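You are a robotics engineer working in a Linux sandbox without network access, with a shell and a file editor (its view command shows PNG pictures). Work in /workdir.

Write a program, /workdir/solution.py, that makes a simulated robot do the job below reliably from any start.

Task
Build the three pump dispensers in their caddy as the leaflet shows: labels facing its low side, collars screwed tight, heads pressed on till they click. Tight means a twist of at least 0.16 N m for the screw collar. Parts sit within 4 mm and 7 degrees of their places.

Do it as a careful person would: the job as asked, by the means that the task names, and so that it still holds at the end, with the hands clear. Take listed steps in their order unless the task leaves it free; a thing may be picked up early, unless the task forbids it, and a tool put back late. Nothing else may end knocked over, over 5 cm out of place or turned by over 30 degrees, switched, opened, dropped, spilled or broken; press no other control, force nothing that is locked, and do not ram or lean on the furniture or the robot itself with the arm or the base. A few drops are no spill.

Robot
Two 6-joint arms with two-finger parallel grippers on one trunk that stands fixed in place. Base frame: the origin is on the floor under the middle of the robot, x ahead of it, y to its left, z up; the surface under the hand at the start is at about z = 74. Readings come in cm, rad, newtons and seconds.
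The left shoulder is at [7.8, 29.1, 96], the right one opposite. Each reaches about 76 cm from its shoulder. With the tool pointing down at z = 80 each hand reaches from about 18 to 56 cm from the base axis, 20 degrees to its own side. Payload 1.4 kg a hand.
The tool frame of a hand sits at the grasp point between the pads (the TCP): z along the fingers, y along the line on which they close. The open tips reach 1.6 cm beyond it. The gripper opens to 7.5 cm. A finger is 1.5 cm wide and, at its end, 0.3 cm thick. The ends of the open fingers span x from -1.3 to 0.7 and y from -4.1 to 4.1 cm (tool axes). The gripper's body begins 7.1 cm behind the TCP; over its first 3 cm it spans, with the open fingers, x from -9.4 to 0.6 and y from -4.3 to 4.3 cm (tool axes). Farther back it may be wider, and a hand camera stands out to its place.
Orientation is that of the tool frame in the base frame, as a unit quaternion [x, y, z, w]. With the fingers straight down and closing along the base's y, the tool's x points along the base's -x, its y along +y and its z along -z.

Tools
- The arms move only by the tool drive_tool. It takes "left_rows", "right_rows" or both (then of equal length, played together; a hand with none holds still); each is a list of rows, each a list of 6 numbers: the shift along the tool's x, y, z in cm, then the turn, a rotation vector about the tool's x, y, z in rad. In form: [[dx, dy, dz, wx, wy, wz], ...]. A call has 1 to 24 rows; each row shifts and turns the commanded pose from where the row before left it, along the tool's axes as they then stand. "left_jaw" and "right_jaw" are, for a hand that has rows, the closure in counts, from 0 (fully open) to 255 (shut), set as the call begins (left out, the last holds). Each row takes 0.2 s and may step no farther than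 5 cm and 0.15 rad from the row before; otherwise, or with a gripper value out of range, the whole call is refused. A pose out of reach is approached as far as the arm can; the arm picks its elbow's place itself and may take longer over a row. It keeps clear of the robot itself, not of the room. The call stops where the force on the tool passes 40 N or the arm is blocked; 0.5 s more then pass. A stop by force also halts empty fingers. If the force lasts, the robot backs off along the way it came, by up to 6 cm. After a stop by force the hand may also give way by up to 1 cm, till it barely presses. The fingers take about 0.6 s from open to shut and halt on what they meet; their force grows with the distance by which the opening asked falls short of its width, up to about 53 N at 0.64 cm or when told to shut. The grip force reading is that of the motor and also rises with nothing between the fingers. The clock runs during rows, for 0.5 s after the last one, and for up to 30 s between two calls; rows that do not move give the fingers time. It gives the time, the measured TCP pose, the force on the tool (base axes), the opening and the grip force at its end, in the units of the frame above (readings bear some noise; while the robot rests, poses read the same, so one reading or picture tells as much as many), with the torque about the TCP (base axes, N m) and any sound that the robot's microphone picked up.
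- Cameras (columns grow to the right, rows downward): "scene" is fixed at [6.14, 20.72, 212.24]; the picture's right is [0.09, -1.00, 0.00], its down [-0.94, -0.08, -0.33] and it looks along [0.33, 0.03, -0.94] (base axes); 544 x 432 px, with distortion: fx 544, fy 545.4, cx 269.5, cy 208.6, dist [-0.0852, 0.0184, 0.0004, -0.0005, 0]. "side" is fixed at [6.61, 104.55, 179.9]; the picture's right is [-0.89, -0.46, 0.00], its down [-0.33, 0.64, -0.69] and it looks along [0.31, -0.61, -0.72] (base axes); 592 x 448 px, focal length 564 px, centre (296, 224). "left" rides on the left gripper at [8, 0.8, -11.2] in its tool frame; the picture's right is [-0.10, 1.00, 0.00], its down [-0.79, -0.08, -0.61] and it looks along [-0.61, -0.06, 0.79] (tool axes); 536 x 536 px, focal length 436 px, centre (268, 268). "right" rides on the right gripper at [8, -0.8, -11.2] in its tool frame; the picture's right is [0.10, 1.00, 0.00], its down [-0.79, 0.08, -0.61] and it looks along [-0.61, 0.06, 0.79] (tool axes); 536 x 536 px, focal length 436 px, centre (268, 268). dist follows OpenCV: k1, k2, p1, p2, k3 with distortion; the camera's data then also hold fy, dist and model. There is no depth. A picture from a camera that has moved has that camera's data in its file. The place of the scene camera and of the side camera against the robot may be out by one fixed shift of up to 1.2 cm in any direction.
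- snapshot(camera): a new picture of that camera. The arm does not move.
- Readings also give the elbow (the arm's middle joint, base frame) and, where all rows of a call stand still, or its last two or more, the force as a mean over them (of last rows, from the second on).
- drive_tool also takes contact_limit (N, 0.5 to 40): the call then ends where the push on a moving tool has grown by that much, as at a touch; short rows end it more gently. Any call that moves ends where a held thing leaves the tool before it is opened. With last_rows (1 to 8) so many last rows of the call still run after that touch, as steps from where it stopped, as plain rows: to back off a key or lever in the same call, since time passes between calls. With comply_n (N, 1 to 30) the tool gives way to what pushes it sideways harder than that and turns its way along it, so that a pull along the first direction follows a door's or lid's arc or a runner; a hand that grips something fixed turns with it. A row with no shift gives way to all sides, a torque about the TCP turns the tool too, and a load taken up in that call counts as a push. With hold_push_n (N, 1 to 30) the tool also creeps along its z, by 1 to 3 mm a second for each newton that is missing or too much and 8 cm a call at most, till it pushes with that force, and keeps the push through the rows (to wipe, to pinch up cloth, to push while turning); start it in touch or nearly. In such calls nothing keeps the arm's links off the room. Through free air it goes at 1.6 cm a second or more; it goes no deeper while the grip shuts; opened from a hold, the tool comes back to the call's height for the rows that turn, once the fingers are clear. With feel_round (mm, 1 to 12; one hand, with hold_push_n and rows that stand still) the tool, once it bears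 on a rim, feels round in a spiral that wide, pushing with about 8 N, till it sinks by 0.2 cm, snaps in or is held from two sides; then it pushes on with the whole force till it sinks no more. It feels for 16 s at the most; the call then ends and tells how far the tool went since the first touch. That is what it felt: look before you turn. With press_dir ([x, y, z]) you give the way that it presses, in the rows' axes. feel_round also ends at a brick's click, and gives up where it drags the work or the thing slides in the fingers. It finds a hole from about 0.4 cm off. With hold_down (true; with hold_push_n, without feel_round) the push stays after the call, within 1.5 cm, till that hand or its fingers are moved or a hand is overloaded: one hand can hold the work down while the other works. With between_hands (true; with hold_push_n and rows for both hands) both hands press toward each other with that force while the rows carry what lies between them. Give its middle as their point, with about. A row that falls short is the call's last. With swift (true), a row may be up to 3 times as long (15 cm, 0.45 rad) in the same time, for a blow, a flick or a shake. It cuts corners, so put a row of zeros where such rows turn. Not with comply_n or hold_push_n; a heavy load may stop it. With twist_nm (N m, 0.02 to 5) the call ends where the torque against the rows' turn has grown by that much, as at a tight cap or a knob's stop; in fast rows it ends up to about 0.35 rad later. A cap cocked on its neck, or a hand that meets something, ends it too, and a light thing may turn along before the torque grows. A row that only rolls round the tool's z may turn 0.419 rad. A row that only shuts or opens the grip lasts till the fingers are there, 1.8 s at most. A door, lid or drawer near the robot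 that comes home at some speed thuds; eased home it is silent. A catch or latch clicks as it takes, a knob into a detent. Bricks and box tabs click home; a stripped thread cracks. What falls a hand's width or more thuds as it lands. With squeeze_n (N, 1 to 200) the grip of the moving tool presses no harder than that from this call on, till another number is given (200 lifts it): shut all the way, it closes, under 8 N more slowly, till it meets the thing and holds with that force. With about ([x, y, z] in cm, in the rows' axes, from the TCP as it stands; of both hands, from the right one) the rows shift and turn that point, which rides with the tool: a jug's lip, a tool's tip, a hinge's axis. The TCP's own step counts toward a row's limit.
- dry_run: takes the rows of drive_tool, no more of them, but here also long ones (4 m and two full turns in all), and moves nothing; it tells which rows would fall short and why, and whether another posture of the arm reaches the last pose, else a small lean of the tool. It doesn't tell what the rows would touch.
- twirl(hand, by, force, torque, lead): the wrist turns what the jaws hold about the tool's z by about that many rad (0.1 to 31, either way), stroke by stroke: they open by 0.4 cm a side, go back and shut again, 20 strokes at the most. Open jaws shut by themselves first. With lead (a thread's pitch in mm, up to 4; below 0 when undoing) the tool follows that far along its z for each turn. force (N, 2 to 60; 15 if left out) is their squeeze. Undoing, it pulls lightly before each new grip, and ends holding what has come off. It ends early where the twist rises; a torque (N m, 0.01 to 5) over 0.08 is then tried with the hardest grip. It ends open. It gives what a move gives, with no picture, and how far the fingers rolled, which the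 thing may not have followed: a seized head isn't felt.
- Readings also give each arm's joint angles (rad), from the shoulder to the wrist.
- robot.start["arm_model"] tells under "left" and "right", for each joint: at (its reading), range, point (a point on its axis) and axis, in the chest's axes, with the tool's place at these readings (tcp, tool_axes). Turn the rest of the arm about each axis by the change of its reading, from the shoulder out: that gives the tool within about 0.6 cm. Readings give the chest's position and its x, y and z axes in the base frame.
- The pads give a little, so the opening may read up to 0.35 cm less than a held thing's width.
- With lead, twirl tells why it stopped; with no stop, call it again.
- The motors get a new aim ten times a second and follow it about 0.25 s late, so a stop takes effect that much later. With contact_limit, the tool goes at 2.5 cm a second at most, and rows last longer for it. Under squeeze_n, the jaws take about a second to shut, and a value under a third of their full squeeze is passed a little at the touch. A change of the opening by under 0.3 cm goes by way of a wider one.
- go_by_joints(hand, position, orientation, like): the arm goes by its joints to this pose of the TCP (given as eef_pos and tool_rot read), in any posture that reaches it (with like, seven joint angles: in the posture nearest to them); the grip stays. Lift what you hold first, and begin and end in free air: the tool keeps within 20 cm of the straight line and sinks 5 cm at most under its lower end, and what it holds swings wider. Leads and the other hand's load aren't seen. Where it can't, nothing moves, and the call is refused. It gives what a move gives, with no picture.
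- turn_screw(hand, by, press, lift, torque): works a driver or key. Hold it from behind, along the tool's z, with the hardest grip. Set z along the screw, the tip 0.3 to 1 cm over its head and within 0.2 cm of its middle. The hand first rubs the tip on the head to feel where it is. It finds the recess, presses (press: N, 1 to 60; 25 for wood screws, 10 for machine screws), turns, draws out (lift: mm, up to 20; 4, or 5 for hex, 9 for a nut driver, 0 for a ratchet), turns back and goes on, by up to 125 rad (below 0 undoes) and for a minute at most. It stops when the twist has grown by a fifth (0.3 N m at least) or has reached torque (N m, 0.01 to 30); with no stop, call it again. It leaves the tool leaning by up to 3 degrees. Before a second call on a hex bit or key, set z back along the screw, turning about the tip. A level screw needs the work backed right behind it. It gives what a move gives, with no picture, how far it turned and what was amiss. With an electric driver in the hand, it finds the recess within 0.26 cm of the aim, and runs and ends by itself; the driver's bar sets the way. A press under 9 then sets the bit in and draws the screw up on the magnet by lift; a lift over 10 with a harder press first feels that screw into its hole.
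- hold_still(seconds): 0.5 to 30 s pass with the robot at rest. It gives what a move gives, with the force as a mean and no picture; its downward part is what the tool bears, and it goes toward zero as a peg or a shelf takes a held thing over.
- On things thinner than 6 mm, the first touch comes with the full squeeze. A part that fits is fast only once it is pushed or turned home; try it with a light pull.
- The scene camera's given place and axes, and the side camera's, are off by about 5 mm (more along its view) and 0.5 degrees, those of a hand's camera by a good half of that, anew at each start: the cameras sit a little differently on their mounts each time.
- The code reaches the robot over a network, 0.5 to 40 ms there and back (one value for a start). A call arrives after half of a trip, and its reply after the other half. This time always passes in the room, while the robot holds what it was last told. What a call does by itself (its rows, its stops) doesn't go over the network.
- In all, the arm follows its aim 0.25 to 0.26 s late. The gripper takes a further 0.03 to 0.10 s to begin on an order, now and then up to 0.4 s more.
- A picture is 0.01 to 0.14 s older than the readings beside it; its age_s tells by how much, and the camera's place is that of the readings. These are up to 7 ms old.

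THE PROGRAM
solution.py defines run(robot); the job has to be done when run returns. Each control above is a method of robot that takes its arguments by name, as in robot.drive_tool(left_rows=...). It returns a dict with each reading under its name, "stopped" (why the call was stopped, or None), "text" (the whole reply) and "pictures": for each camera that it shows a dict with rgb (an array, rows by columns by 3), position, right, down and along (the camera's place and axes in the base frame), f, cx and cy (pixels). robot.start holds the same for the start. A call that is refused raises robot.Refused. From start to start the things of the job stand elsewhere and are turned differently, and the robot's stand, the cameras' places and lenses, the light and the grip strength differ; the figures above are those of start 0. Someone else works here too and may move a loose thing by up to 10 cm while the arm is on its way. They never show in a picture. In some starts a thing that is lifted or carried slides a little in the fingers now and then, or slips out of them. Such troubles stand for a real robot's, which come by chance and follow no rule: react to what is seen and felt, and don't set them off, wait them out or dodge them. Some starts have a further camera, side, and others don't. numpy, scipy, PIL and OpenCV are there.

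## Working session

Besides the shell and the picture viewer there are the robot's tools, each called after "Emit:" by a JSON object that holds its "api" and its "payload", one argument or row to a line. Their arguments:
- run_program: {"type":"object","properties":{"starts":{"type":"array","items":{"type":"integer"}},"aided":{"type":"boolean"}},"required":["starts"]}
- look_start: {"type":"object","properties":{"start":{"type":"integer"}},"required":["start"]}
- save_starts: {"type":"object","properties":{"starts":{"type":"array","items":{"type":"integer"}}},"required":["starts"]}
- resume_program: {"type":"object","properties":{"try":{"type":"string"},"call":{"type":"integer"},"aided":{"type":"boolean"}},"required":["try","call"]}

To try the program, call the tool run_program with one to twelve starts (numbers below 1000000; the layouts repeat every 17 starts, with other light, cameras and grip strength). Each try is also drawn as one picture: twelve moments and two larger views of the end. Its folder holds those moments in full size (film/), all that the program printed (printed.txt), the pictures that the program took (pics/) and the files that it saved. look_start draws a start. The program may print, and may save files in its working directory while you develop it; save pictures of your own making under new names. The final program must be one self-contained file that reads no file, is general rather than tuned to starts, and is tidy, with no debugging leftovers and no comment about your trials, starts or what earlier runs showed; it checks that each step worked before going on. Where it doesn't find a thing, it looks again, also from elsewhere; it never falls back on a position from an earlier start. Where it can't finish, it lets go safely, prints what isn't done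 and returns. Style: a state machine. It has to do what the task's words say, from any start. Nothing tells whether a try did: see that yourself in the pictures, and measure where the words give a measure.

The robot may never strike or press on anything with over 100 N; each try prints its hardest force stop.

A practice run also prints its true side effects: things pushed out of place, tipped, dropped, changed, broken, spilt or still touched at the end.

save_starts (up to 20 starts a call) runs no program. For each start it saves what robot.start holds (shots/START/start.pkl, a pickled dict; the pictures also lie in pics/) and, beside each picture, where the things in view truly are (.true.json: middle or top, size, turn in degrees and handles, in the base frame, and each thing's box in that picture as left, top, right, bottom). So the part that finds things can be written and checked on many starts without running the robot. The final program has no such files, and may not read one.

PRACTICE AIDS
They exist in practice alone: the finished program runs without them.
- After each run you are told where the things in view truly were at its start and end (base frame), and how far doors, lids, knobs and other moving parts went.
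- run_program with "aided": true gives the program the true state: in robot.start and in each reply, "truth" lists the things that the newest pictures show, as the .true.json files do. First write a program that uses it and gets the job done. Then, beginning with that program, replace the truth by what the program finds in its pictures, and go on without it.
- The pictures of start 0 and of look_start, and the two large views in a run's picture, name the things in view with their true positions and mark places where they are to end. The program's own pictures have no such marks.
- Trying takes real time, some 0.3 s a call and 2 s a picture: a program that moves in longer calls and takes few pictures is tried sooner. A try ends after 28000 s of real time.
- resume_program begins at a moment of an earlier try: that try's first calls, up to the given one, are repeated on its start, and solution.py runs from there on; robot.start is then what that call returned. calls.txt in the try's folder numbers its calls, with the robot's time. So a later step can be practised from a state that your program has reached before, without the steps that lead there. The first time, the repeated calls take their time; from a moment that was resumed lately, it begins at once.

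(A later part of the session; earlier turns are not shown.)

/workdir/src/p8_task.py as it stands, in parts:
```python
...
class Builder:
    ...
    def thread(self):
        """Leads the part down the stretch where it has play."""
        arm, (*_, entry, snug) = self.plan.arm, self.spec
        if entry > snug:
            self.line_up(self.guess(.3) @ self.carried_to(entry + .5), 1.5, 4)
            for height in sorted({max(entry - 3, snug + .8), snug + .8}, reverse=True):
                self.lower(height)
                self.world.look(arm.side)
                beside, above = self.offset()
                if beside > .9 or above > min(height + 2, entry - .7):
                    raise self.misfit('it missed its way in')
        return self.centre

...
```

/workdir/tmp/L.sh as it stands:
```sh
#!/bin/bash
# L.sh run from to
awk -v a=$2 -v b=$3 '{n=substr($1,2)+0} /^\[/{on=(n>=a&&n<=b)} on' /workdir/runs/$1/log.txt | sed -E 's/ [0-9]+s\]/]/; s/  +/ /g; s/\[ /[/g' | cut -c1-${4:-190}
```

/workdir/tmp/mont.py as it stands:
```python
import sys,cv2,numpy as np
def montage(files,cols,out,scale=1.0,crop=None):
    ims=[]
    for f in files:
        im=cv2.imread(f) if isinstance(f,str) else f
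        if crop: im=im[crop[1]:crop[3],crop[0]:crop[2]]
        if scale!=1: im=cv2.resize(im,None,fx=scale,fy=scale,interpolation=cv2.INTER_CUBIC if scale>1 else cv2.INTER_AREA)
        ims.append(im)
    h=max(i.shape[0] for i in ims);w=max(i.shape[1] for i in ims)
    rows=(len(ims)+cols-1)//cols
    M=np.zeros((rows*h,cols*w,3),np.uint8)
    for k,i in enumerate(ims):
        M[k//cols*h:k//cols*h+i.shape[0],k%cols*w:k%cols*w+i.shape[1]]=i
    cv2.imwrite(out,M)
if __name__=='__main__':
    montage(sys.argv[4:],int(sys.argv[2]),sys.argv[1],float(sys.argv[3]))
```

Emit:
{"api": "run_program", "payload": {
  "starts": [23,1,3,4,5,7],
  "aided": true
}}

```text
start 23: the program ran to its end; ended at 376 s after 213 calls; force stops 0; side effects: pd pump1 is still touched; picture: runs/022_start23/film.png
truly, at the start (base frame, cm): caddy middle [46.1, 44.3, 77.1], turned 90.0 degrees; green bottle middle [26.8, 62.3, 80.1], turned -54.0 degrees; neck seal middle [31.2, 44.6, 74.6], turned 133.0 degrees; pump middle [50.0, 23.0, 82.4], turned -90.0 degrees; brown bottle middle [32.9, 76.2, 80.1], turned 133.0 degrees; neck seal middle [39.6, 92.9, 74.6], turned -27.0 degrees; pump middle [50.0, 17.0, 82.4], turned -90.0 degrees; blue bottle middle [57.2, 87.0, 80.1], turned 96.0 degrees; neck seal middle [41.1, 60.9, 74.6], turned 116.0 degrees; pump middle [50.0, 11.0, 82.4], turned -90.0 degrees; screw collar middle [31.0, 13.5, 75.1], turned -151.0 degrees; pump head middle [33.9, 22.8, 75.1], turned 113.0 degrees; screw collar middle [54.1, 5.2, 75.1], turned -35.0 degrees; pump head middle [28.1, 37.3, 75.1], turned 104.0 degrees; screw collar middle [25.8, 30.4, 75.1], turned -52.0 degrees; pump head middle [42.0, 24.1, 75.1], turned -62.0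 degrees
truly, at the end (base frame, cm): caddy middle [46.1, 44.3, 77.1], turned 90.0 degrees; green bottle middle [26.8, 62.3, 80.1], turned -54.0 degrees; neck seal middle [31.2, 44.6, 74.6], turned 133.0 degrees; pump middle [50.0, 23.0, 82.4], turned -90.0 degrees; brown bottle middle [32.9, 76.2, 80.1], turned 133.0 degrees; neck seal middle [27.5, 89.6, 74.6], turned -81.0 degrees; pump middle [50.1, 16.8, 95.0], turned -150.0 degrees; blue bottle middle [59.1, 81.3, 80.1], turned 136.0 degrees; neck seal middle [41.1, 60.9, 74.6], turned 116.0 degrees; pump middle [50.0, 11.0, 82.4], turned -90.0 degrees; screw collar middle [31.0, 13.5, 75.1], turned -151.0 degrees; pump head middle [33.9, 22.8, 75.1], turned 113.0 degrees; screw collar middle [51.6, 2.7, 75.1], turned -43.0 degrees; pump head middle [28.1, 37.3, 75.1], turned 104.0 degrees; screw collar middle [25.8, 30.4, 75.1], turned -52.0 degrees; pump head middle [42.0, 24.1, 75.1], turned -62.0 degrees
('[213]', 'Traceback (most recent call last):\n  File "solution.py", line 3045, in run\n    b.step()\n    ~~~~~~^^\n  File "solution.py", line 2220, i setbacks 0

start 1: the program ran to its end; ended at 73 s after 36 calls; force stops 0; side effects: pd bottle0 is still touched; picture: runs/022_start1/film.png
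truly, at the start (base frame, cm): caddy middle [37.5, 29.2, 77.1], turned 178.0 degrees; green bottle middle [42.6, 60.2, 80.1], turned -75.0 degrees; neck seal middle [36.3, 40.5, 74.6], turned 134.0 degrees; pump middle [50.0, -7.0, 82.4], turned -90.0 degrees; brown bottle middle [56.4, 35.5, 80.1], turned 94.0 degrees; neck seal middle [33.5, 12.7, 74.6], turned 144.0 degrees; pump middle [50.0, -13.0, 82.4], turned -90.0 degrees; blue bottle middle [44.4, 45.3, 80.1], turned 42.0 degrees; neck seal middle [24.5, 7.9, 74.6], turned 170.0 degrees; pump middle [50.0, -19.0, 82.4], turned -90.0 degrees; screw collar middle [56.4, 17.3, 75.1], turned 77.0 degrees; pump head middle [43.7, 2.5, 75.1], turned 123.0 degrees; screw collar middle [25.2, -6.1, 75.1], turned 161.0 degrees; pump head middle [25.3, -17.8, 75.1], turned -175.0 degrees; screw collar middle [40.5, 11.4, 75.1], turned -94.0 degrees; pump head middle [39.8, -19.6, 75.1], turned 78.0 degrees
truly, at the end (base frame, cm): caddy middle [37.5, 29.2, 77.1], turned 178.0 degrees; green bottle middle [45.6, 28.9, 85.7], turned 178.0 degrees; neck seal middle [36.3, 40.5, 74.6], turned 134.0 degrees; pump middle [50.0, -7.0, 82.4], turned -90.0 degrees; brown bottle middle [56.4, 35.5, 80.1], turned 94.0 degrees; neck seal middle [33.5, 12.7, 74.6], turned 144.0 degrees; pump middle [50.0, -13.0, 82.4], turned -90.0 degrees; blue bottle middle [44.4, 45.3, 80.1], turned 42.0 degrees; neck seal middle [24.5, 7.9, 74.6], turned 170.0 degrees; pump middle [50.0, -19.0, 82.4], turned -90.0 degrees; screw collar middle [56.4, 17.3, 75.1], turned 77.0 degrees; pump head middle [43.7, 2.5, 75.1], turned 123.0 degrees; screw collar middle [25.2, -6.1, 75.1], turned 161.0 degrees; pump head middle [25.3, -17.8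, 75.1], turned -175.0 degrees; screw collar middle [40.5, 11.4, 75.1], turned -94.0 degrees; pump head middle [39.8, -19.6, 75.1], turned 78.0 degrees
('[36]', 'Traceback (most recent call last):\n  File "solution.py", line 3045, in run\n    b.step()\n    ~~~~~~^^\n  File "solution.py", line 2220, in setbacks 0

start 3: the program ran to its end; ended at 497 s after 258 calls; force stops 0; side effects: none; picture: runs/022_start3/film.png
truly, at the start (base frame, cm): caddy middle [50.9, 15.8, 77.1], turned 80.0 degrees; green bottle middle [47.0, 50.6, 80.1], turned -33.0 degrees; neck seal middle [42.0, 31.1, 74.6], turned -104.0 degrees; pump middle [55.0, -12.0, 82.4], turned -90.0 degrees; brown bottle middle [36.8, 40.7, 80.1], turned 117.0 degrees; neck seal middle [56.7, 34.0, 74.6], turned 98.0 degrees; pump middle [55.0, -18.0, 82.4], turned -90.0 degrees; blue bottle middle [66.1, 47.5, 80.1], turned 113.0 degrees; neck seal middle [29.2, -3.7, 74.6], turned -63.0 degrees; pump middle [55.0, -24.0, 82.4], turned -90.0 degrees; screw collar middle [60.9, 14.9, 75.1], turned 97.0 degrees; pump head middle [33.1, -21.0, 75.1], turned 98.0 degrees; screw collar middle [46.4, -1.2, 75.1], turned -37.0 degrees; pump head middle [41.4, -13.5, 75.1], turned -146.0 degrees; screw collar middle [36.0, -39.2, 75.1], turned -133.0 degrees; pump head middle [32.4, 16.6, 75.1], turned -57.0 degrees
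truly, at the end (base frame, cm): caddy middle [50.9, 15.8, 77.1], turned 80.0 degrees; green bottle middle [57.8, 17.7, 79.2], turned -84.0 degrees; neck seal middle [42.0, 31.1, 74.6], turned -104.0 degrees; pump middle [55.0, -12.0, 82.4], turned -90.0 degrees; brown bottle middle [36.8, 40.7, 80.1], turned 117.0 degrees; neck seal middle [56.7, 34.0, 74.6], turned 98.0 degrees; pump middle [55.0, -18.0, 82.4], turned -90.0 degrees; blue bottle middle [66.1, 47.5, 80.1], turned 113.0 degrees; neck seal middle [29.2, -3.7, 74.6], turned -63.0 degrees; pump middle [55.0, -24.0, 82.4], turned -90.0 degrees; screw collar middle [35.0, 6.0, 75.1], turned 178.0 degrees; pump head middle [33.1, -21.0, 75.1], turned 98.0 degrees; screw collar middle [46.4, -1.2, 75.1], turned -37.0 degrees; pump head middle [41.4, -13.5, 75.1], turned -146.0 degrees; screw collar middle [36.0, -39.2, 75.1], turned -133.0 degrees; pump head middle [32.4, 16.6, 75.1], turned -57.0 degrees
('[258]', 'Not done: green bottle, brown bottle, blue bottle, seal of the green bottle, seal of the brown bottle, seal of the blue bottle, pump of the setbacks 22

start 4: the program ran to its end; ended at 101 s after 60 calls; force stops 0; side effects: pd bottle0 is still touched; picture: runs/022_start4/film.png
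truly, at the start (base frame, cm): caddy middle [39.9, 40.2, 77.1], turned 180.0 degrees; green bottle middle [39.1, 93.6, 80.1], turned 178.0 degrees; neck seal middle [29.8, 69.5, 74.6], turned 11.0 degrees; pump middle [50.0, 23.0, 82.4], turned -90.0 degrees; brown bottle middle [48.5, 53.9, 80.1], turned -69.0 degrees; neck seal middle [22.5, 32.3, 74.6], turned 48.0 degrees; pump middle [50.0, 17.0, 82.4], turned -90.0 degrees; blue bottle middle [56.7, 84.0, 80.1], turned -101.0 degrees; neck seal middle [38.0, 59.3, 74.6], turned 29.0 degrees; pump middle [50.0, 11.0, 82.4], turned -90.0 degrees; screw collar middle [23.7, 53.0, 75.1], turned -132.0 degrees; pump head middle [36.3, 28.1, 75.1], turned 111.0 degrees; screw collar middle [42.6, 8.7, 75.1], turned 66.0 degrees; pump head middle [23.7, 12.1, 75.1], turned 26.0 degrees; screw collar middle [35.2, 15.0, 75.1], turned -148.0 degrees; pump head middle [62.0, 17.9, 75.1], turned 171.0 degrees
truly, at the end (base frame, cm): caddy middle [39.9, 40.2, 77.1], turned 180.0 degrees; green bottle middle [47.9, 40.4, 85.0], turned -180.0 degrees; neck seal middle [29.8, 69.5, 74.6], turned 11.0 degrees; pump middle [50.0, 23.0, 82.4], turned -90.0 degrees; brown bottle middle [48.5, 53.9, 80.1], turned -69.0 degrees; neck seal middle [22.5, 32.3, 74.6], turned 48.0 degrees; pump middle [50.0, 17.0, 82.4], turned -90.0 degrees; blue bottle middle [56.7, 84.0, 80.1], turned -101.0 degrees; neck seal middle [38.0, 59.3, 74.6], turned 29.0 degrees; pump middle [50.0, 11.0, 82.4], turned -90.0 degrees; screw collar middle [23.7, 53.0, 75.1], turned -132.0 degrees; pump head middle [36.3, 28.1, 75.1], turned 111.0 degrees; screw collar middle [42.6, 8.7, 75.1], turned 66.0 degrees; pump head middle [23.7, 12.1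, 75.1], turned 26.0 degrees; screw collar middle [35.2, 15.0, 75.1], turned -148.0 degrees; pump head middle [21.1, 63.2, 75.1], turned -61.0 degrees
('[60]', 'Traceback (most recent call last):\n  File "solution.py", line 3045, in run\n    b.step()\n    ~~~~~~^^\n  File "solution.py", line 2220, in setbacks 0

start 5: the program ran to its end; ended at 107 s after 62 calls; force stops 0; side effects: pd bottle0 is still touched; picture: runs/022_start5/film.png
truly, at the start (base frame, cm): caddy middle [45.9, 11.0, 77.1], turned -90.0 degrees; green bottle middle [49.2, 30.8, 80.1], turned 127.0 degrees; neck seal middle [31.3, 47.1, 74.6], turned -172.0 degrees; pump middle [55.0, -12.0, 82.4], turned -90.0 degrees; brown bottle middle [42.3, 54.4, 80.1], turned -13.0 degrees; neck seal middle [28.7, 13.7, 74.6], turned 56.0 degrees; pump middle [55.0, -18.0, 82.4], turned -90.0 degrees; blue bottle middle [51.3, 47.1, 80.1], turned -136.0 degrees; neck seal middle [31.6, 6.0, 74.6], turned 125.0 degrees; pump middle [55.0, -24.0, 82.4], turned -90.0 degrees; screw collar middle [34.3, 0.2, 75.1], turned 156.0 degrees; pump head middle [41.7, -21.7, 75.1], turned 37.0 degrees; screw collar middle [42.8, -14.5, 75.1], turned -41.0 degrees; pump head middle [36.3, -11.5, 75.1], turned -159.0 degrees; screw collar middle [59.3, 8.1, 75.1], turned -121.0 degrees; pump head middle [36.7, -33.4, 75.1], turned 75.0 degrees
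truly, at the end (base frame, cm): caddy middle [45.9, 11.0, 77.1], turned -90.0 degrees; green bottle middle [46.1, 19.0, 85.5], turned 90.0 degrees; neck seal middle [31.3, 47.1, 74.6], turned -172.0 degrees; pump middle [55.0, -12.0, 82.4], turned -90.0 degrees; brown bottle middle [42.3, 54.4, 80.1], turned -13.0 degrees; neck seal middle [28.7, 13.7, 74.6], turned 56.0 degrees; pump middle [55.0, -18.0, 82.4], turned -90.0 degrees; blue bottle middle [51.3, 47.1, 80.1], turned -136.0 degrees; neck seal middle [31.6, 6.0, 74.6], turned 125.0 degrees; pump middle [55.0, -24.0, 82.4], turned -90.0 degrees; screw collar middle [34.3, 0.2, 75.1], turned 156.0 degrees; pump head middle [41.7, -21.7, 75.1], turned 37.0 degrees; screw collar middle [42.8, -14.5, 75.1], turned -41.0 degrees; pump head middle [36.3, -11.5, 75.1], turned -159.0 degrees; screw collar middle [40.1, 40.2, 75.1], turned -98.0 degrees; pump head middle [36.7, -33.4, 75.1], turned 75.0 degrees
('[62]', 'Traceback (most recent call last):\n  File "solution.py", line 3045, in run\n    b.step()\n    ~~~~~~^^\n  File "solution.py", line 2220, in setbacks 0

start 7: the program ran to its end; ended at 397 s after 182 calls; force stops 0; side effects: pd bottle0 is still touched; picture: runs/022_start7/film.png
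truly, at the start (base frame, cm): caddy middle [38.8, 32.6, 77.1], turned 178.0 degrees; green bottle middle [62.6, 51.0, 80.1], turned -173.0 degrees; neck seal middle [40.6, 66.0, 74.6], turned 50.0 degrees; pump middle [50.0, 3.0, 82.4], turned -90.0 degrees; brown bottle middle [30.1, 42.5, 80.1], turned 106.0 degrees; neck seal middle [40.1, 11.7, 74.6], turned 155.0 degrees; pump middle [50.0, -3.0, 82.4], turned -90.0 degrees; blue bottle middle [38.2, 47.9, 80.1], turned -166.0 degrees; neck seal middle [28.8, 56.6, 74.6], turned 102.0 degrees; pump middle [50.0, -9.0, 82.4], turned -90.0 degrees; screw collar middle [36.5, 23.0, 75.1], turned 36.0 degrees; pump head middle [36.5, 16.7, 75.1], turned -79.0 degrees; screw collar middle [33.2, -13.1, 75.1], turned 53.0 degrees; pump head middle [29.1, 20.0, 75.1], turned 14.0 degrees; screw collar middle [23.1, -10.4, 75.1], turned 113.0 degrees; pump head middle [61.2, -2.3, 75.1], turned 19.0 degrees
truly, at the end (base frame, cm): caddy middle [38.8, 32.6, 77.1], turned 178.0 degrees; green bottle middle [46.7, 32.3, 85.1], turned 177.0 degrees; neck seal middle [40.6, 66.0, 74.6], turned 50.0 degrees; pump middle [50.0, 3.0, 82.4], turned -90.0 degrees; brown bottle middle [30.1, 42.5, 80.1], turned 106.0 degrees; neck seal middle [40.1, 11.7, 74.7], turned 155.0 degrees; pump middle [50.0, -3.0, 82.4], turned -90.0 degrees; blue bottle middle [38.2, 47.9, 80.1], turned -166.0 degrees; neck seal middle [28.8, 56.6, 74.6], turned 102.0 degrees; pump middle [50.0, -9.0, 82.4], turned -90.0 degrees; screw collar middle [36.5, 23.0, 75.1], turned 36.0 degrees; pump head middle [36.5, 16.7, 75.1], turned -79.0 degrees; screw collar middle [33.2, -13.1, 75.1], turned 53.0 degrees; pump head middle [29.1, 20.0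, 75.1], turned 14.0 degrees; screw collar middle [23.1, -10.4, 75.1], turned 113.0 degrees; pump head middle [37.3, 13.1, 75.1], turned 57.0 degrees
('[182]', 'Traceback (most recent call last):\n  File "solution.py", line 3045, in run\n    b.step()\n    ~~~~~~^^\n  File "solution.py", line 2220, i setbacks 2
```

```bash
cd /workdir; tail -22 runs/022_start1/log.txt | cut -c1-200; for s in 23 4 5 7; do grep -A25 Traceback runs/022_start$s/log.txt | grep -i "error" | tail -1 | cut -c1-200; done; grep "PRINT\|DROP\|STAND\|== app" runs/022_start3/log.txt | head -24 | cut -c1-200
```

```text
  File "solution.py", line 2220, in step
    self.state = self.state()
                 ~~~~~~~~~~^^
  File "solution.py", line 2635, in thread
    if entry > snug:
       ^^^^^^^^^^^^
TypeError: '>' not supported between instances of 'float' and 'tuple'

[36 104s] PRINT Traceback (most recent call last):
  File "solution.py", line 3045, in run
    b.step()
    ~~~~~~^^
  File "solution.py", line 2220, in step
    self.state = self.state()
                 ~~~~~~~~~~^^
  File "solution.py", line 2635, in thread
    if entry > snug:
       ^^^^^^^^^^^^
TypeError: '>' not supported between instances of 'float' and 'tuple'

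[36 104s]       green true [45.6 28.9 85.7] yaw 178.0 tilt 0 err [ 0.07  0.59 -0.12] dyaw 0.0 lean 0.3
[36 104s] END cpu 5
TypeError: '>' not supported between instances of 'float' and 'tuple'
TypeError: '>' not supported between instances of 'float' and 'tuple'
TypeError: '>' not supported between instances of 'float' and 'tuple'
TypeError: '>' not supported between instances of 'float' and 'tuple'
[18 54s] == approach green bottle left cost 0.65 tilt 30 collar [59.98 14.81 74.  ] RELAY [36. -4. 74.] 
[35 89s] DROP collar [52.39  1.47 81.67] lean 7
[37 93s] PRINT green bottle: the collar slipped out of the left hand
[39 97s]   STAND from None collar true [64.6 -3.3 75.1] yaw 95.0 tilt 0 err [-0.92 -0.16 -0.  ] dyaw -0.0 lean 0.0
[41 107s] == approach green bottle left cost 4.05 tilt 48 collar [63.68 -3.48 74.  ] DRAG [57.69  0.13 74.  ] 
[56 143s] == approach green bottle right cost 0.54 tilt 35 collar [58.11 -0.34 74.  ] RELAY [34.  6. 74.] 
[84 206s] == approach green bottle left cost 0.70 tilt 15 green [46.05 50.41 74.01]  
[99 241s] DROP green [53.86 22.47 81.55] lean 5
[101 245s] PRINT green bottle: the green slipped out of the left hand
[103 248s]   STAND from None green true [57.8 17.7 79.2] yaw -84.0 tilt 60 err [ 0.07 -3.29 -2.65] dyaw 43.6 lean 90.0
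[107 261s] PRINT green bottle: got no clear view of the green
[108 263s]   STAND from None green true [57.8 17.7 79.2] yaw -84.0 tilt 60 err [-1.05 -0.07 -2.65] dyaw 1.7 lean 90.0
[119 290s] PRINT green bottle: got no clear view of the green
[120 294s]   STAND from None green true [57.8 17.7 79.2] yaw -84.0 tilt 60 err [2.75 0.53 0.9 ] dyaw 0.6 lean 0.0
[121 296s]   STAND from [60.67 17.99 74.  ] green true [57.8 17.7 79.2] yaw -84.0 tilt 60 err [ 0.07 -3.29 -2.65] dyaw 43.6 lean 90.0
[125 305s] PRINT green bottle: got no clear view of the green
[126 307s]   STAND from None green true [57.8 17.7 79.2] yaw -84.0 tilt 60 err [-0.96 -0.06 -2.65] dyaw 1.2 lean 90.0
[138 334s] PRINT green bottle: got no clear view of the green
[139 336s]   STAND from None green true [57.8 17.7 79.2] yaw -84.0 tilt 60 err [-0.82 -0.01 -2.65] dyaw 0.6 lean 90.0
[140 338s]   STAND from [63.13 18.51 76.55] green true [57.8 17.7 79.2] yaw -84.0 tilt 60 err [ 0.04 -3.33 -2.65] dyaw 43.6 lean 90.0
[144 350s] PRINT green bottle: got no clear view of the green
[145 351s]   STAND from None green true [57.8 17.7 79.2] yaw -84.0 tilt 60 err [-0.82 -0.05 -2.65] dyaw 1.0 lean 90.0
[146 354s]   STAND from [63.07 18.49 76.55] green true [57.8 17.7 79.2] yaw -84.0 tilt 60 err [ 0.05 -3.33 -2.65] dyaw 43.6 lean 90.0
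[153 379s] PRINT green bottle: got no clear view of the green
```

```bash
cd /workdir; sed -i 's/arm, (\*_, entry, snug) = self.plan.arm, self.spec/arm, entry, snug = self.plan.arm, self.spec.entry, self.spec.snug/' src/p8_task.py; python tmp/mont.py tmp/m.png 3 .9 $(ls runs/022_start3/o01[0-1]*.jpg | head -6); ls runs/022_start3/o01[0-1]*.jpg | head -6;  grep "PRINT\|DROP\|STAND\|== app" runs/022_start23/log.txt runs/022_start7/log.txt | cut -d: -f2- | cut -c1-170
```

```text
runs/022_start3/o0102_scene.jpg
runs/022_start3/o0103_side.jpg
runs/022_start3/o0105_left.jpg
runs/022_start3/o0107_left.jpg
runs/022_start3/o0108_scene.jpg
runs/022_start3/o0109_side.jpg
[4 19s]   STAND from [32.46 45.2  74.  ] seal true [31.2 44.6 74.6] yaw 133.0 tilt 0 err [0.83 0.12 0.04] dyaw -0.0 lean 0.0
[5 20s]   STAND from [41.89 61.2  74.  ] seal true [41.1 60.9 74.6] yaw 116.0 tilt 0 err [1.13 0.79 0.04] dyaw 0.0 lean 0.0
[5 20s]   STAND from [32.03 44.7  74.  ] seal true [31.2 44.6 74.6] yaw 133.0 tilt 0 err [1.21 0.64 0.04] dyaw 0.0 lean 0.0
[14 50s] == approach green bottle left cost 4.26 tilt 30 pump [51.09 17.45 86.  ]  
[25 76s] == approach green bottle left cost 3.64 tilt 143 blue [58.18 87.45 74.  ] DRAG [64.74 75.08 74.  ] 
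[40 133s] == approach green bottle left cost 3.54 tilt -143 blue [61.34 84.18 74.  ] DRAG [66.03 75.34 74.  ] 
[55 174s] == approach green bottle left cost 3.36 tilt 131 blue [64.33 80.94 74.  ] DRAG [57.74 83.28 74.  ] 
[70 216s] == approach green bottle left cost 2.27 tilt -143 blue [59.75 83.73 74.  ] DRAG [61.74 77.02 74.  ] 
[90 272s] == approach green bottle left cost 2.08 tilt -143 blue [62.6  79.92 74.  ] DRAG [58.83 81.26 74.  ] 
[108 318s] == approach green bottle left cost 3.88 tilt -154 seal [40.36 92.98 74.  ] DRAG [26.83 89.4  74.  ] 
[126 369s] == approach green bottle left cost 3.79 tilt -154 seal [37.86 93.7  74.  ] DRAG [25.3 87.5 74. ] 
[146 426s] == approach green bottle left cost 2.81 tilt -154 seal [33.56 91.61 74.  ] DRAG [28.03 87.33 74.  ] 
[160 470s] == approach green bottle left cost 2.43 tilt -154 seal [30.51 90.78 74.  ] DRAG [27.9  87.75 74.  ] 
[178 539s] == approach green bottle left cost 1.59 tilt -177 collar [54.78  5.08 74.  ] DRAG [52.16  2.06 74.  ] 
[213 683s] PRINT Traceback (most recent call last):
[5 21s]   STAND from [40.74 11.82 74.  ] seal true [40.1 11.7 74.6] yaw 155.0 tilt 0 err [0.96 0.35 0.04] dyaw 0.0 lean 0.0
[15 49s] == approach green bottle left cost 1.15 tilt 45 head [61.21 -0.69 74.  ] RELAY [38.66 -3.23 74.  ] 
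[30 88s] DROP head [36.27 14.06 97.16] lean 0
[32 90s] PRINT green bottle: the head slipped out of the left hand
[114 324s] PRINT green bottle: found no head
[133 377s]   STAND from [29.08 21.55 74.  ] head true [29.1 20.  75.1] yaw 14.0 tilt 0 err [ 0.33  0.   -0.  ] dyaw 0.8 lean 0.0
[158 467s]   STAND from None head true [29.1 20.  75.1] yaw 14.0 tilt 0 err [ 6.19 68.73 -0.  ] dyaw -123.3 lean 0.0
[160 474s] == approach green bottle left cost 1.31 tilt 35 green [62.96 51.05 74.01]  
[182 529s] PRINT Traceback (most recent call last):
```

View /workdir/tmp/m.png

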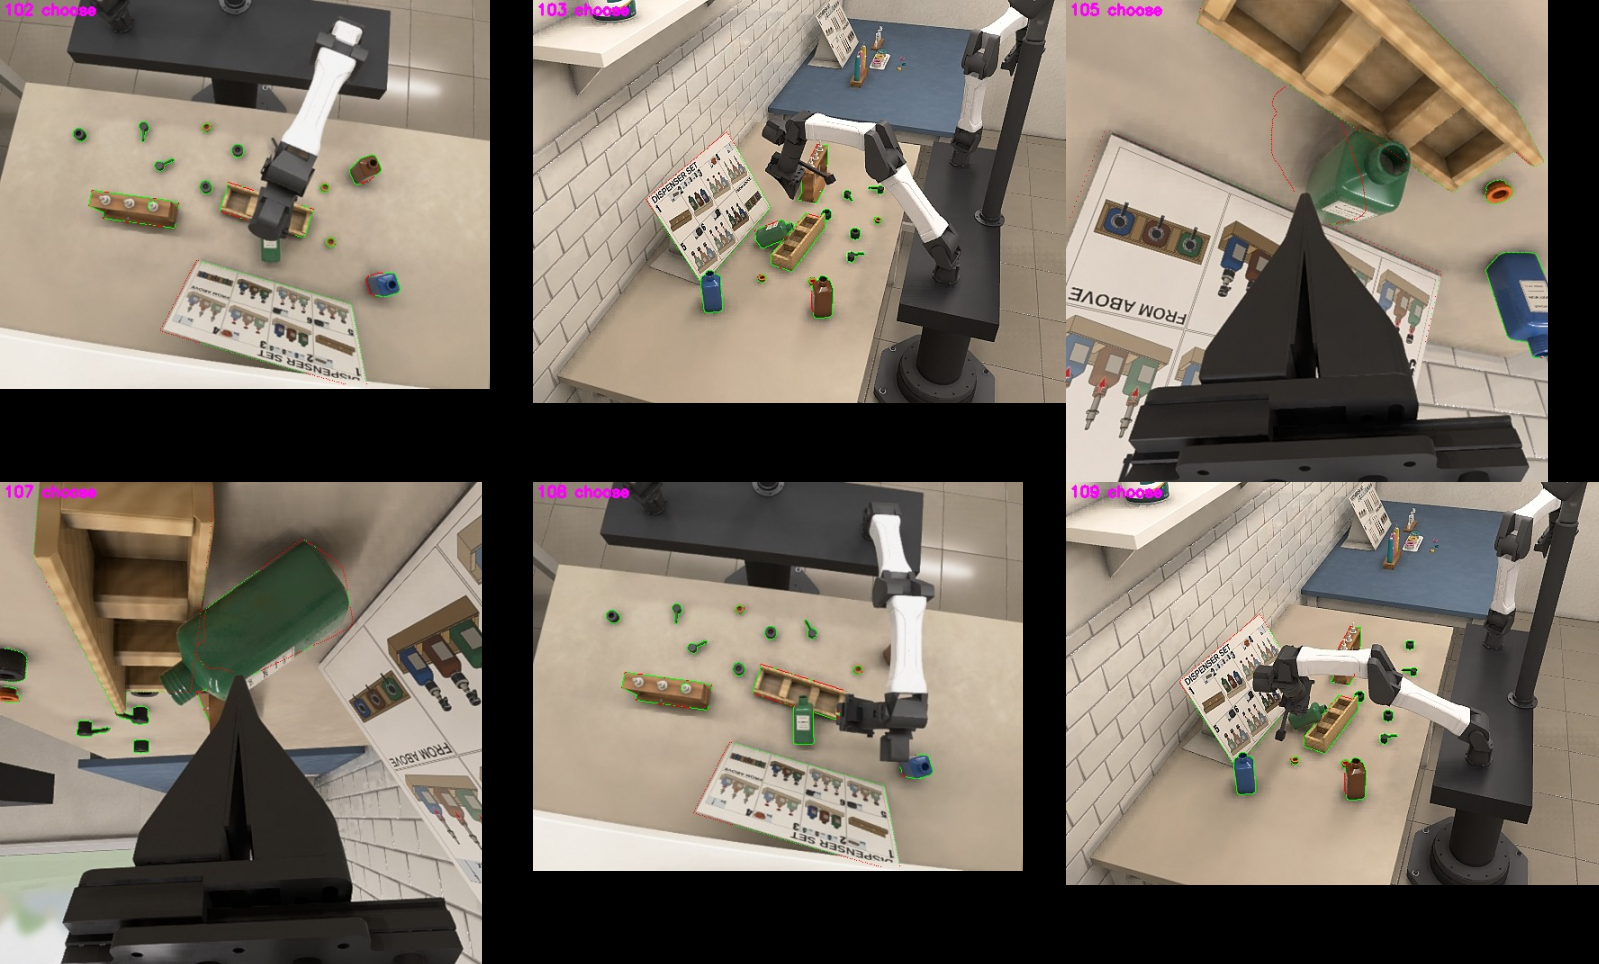

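```bash
cd /workdir; tmp/L.sh 022_start7 30 48 150; python tmp/mont.py tmp/m.png 3 1 $(ls runs/022_start7/o00[34]*.jpg | head -5) runs/022_start7/o0158*
```

```text
[30] DROP head [36.27 14.06 97.16] lean 0
[31] TEXT None ['heard: thud']
[32] Traceback (most recent call last):
 File "solution.py", line 2220, in step
 self.state = self.state()
 ~~~~~~~~~~^^
 File "solution.py", line 2605, in align
 arm.travel(arm.postures(hover))
 ~~~~~~~~~~^^^^^^^^^^^^^^^^^^^^^
 File "solution.py", line 1676, in travel
 self.follow(path)
 ~~~~~~~~~~~^^^^^^
 File "solution.py", line 3073, in follow
 self.command([self.aim] * 4, **{self.side + '_jaw': 255}, squeeze_n=200)
 ~~~~~~~~~~~~^^^^^^^^^^^^^^^^^^^^^^^^^^^^^^^^^^^^^^^^^^^^^^^^^^^^^^^^^^^^
 File "solution.py", line 1588, in command
 raise Slip('the %s slipped out of the %s hand' % (load.kind, self.side))
<run_path>.Slip: the head slipped out of the left hand

[32] PRINT green bottle: the head slipped out of the left hand
[32] head true [37.3 13.1 75.1] yaw 57.0 tilt 1 err [-1.17 0.82 22.71] dyaw 1.5 lean 0.5
[32] == slipped green bottle 
[32] == recover green bottle 
[32] == choose green bottle 
[32] == gather green bottle 
[32] == search green bottle 
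[34] END 1.00 facing 0.97 scale 18 votes 4.0 table collar true [36.5 23. 75.1] yaw 36.0 tilt 0 err [0.5 0.06 0. ] dyaw -0.0 lean 0.0
[34] look left 0.7s sea0.84 rac0.96 col0.98 hea0.86 hea0.75 pum0.91 pum0.91
[34] == search green bottle 
[36] END 0.00 facing 0.54 scale 10 votes 4.0 table collar true [33.2 -13.1 75.1] yaw 53.0 tilt 0 err [0.52 0.12 0. ] dyaw 0.0 lean 0.0
[36] END 0.00 facing 0.55 scale 10 votes 4.0 table collar true [23.1 -10.4 75.1] yaw 113.0 tilt 0 err [0.54 0.03 -0. ] dyaw 0.0 lean 0.0
[36] look left 0.2s rac0.99 col1.00 col1.00
[36] == search green bottle 
[38] END 1.00 facing 0.97 scale 14 votes 4.0 table collar true [36.5 23. 75.1] yaw 36.0 tilt 0 err [0.5 0.06 0. ] dyaw -0.0 lean 0.0
[38] look left 0.6s cad0.81 rac0.88 col0.87 hea0.73 vcad2.8
[38] == search green bottle 
[40] look left 0.8s cad0.98 bro0.61 vbro1.5
[40] == search green bottle 
[42] look left 0.8s cad0.94 bro0.96 hea1.00 vbro3.0
[42] == search green bottle 
[44] look left 0.3s rac1.00 pum0.95 pum0.93 pum0.86
[44] == search green bottle 
[46] look left 1.4s blu1.00 cad0.94 bro0.77 vblu1.5
[46] == search green bottle 
[48] END 0.68 facing 0.71 scale 14 votes 4.0 table collar true [33.2 -13.1 75.1] yaw 53.0 tilt 0 err [0.53 0.09 0. ] dyaw 0.0 lean 0.0
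[48] END 0.58 facing 0.69 scale 13 votes 4.0 table collar true [23.1 -10.4 75.1] yaw 113.0 tilt 0 err [0.54 0. 0. ] dyaw -0.0 lean 0.0
[48] look left 0.2s col0.89 col1.00
[48] == search green bottle 
```

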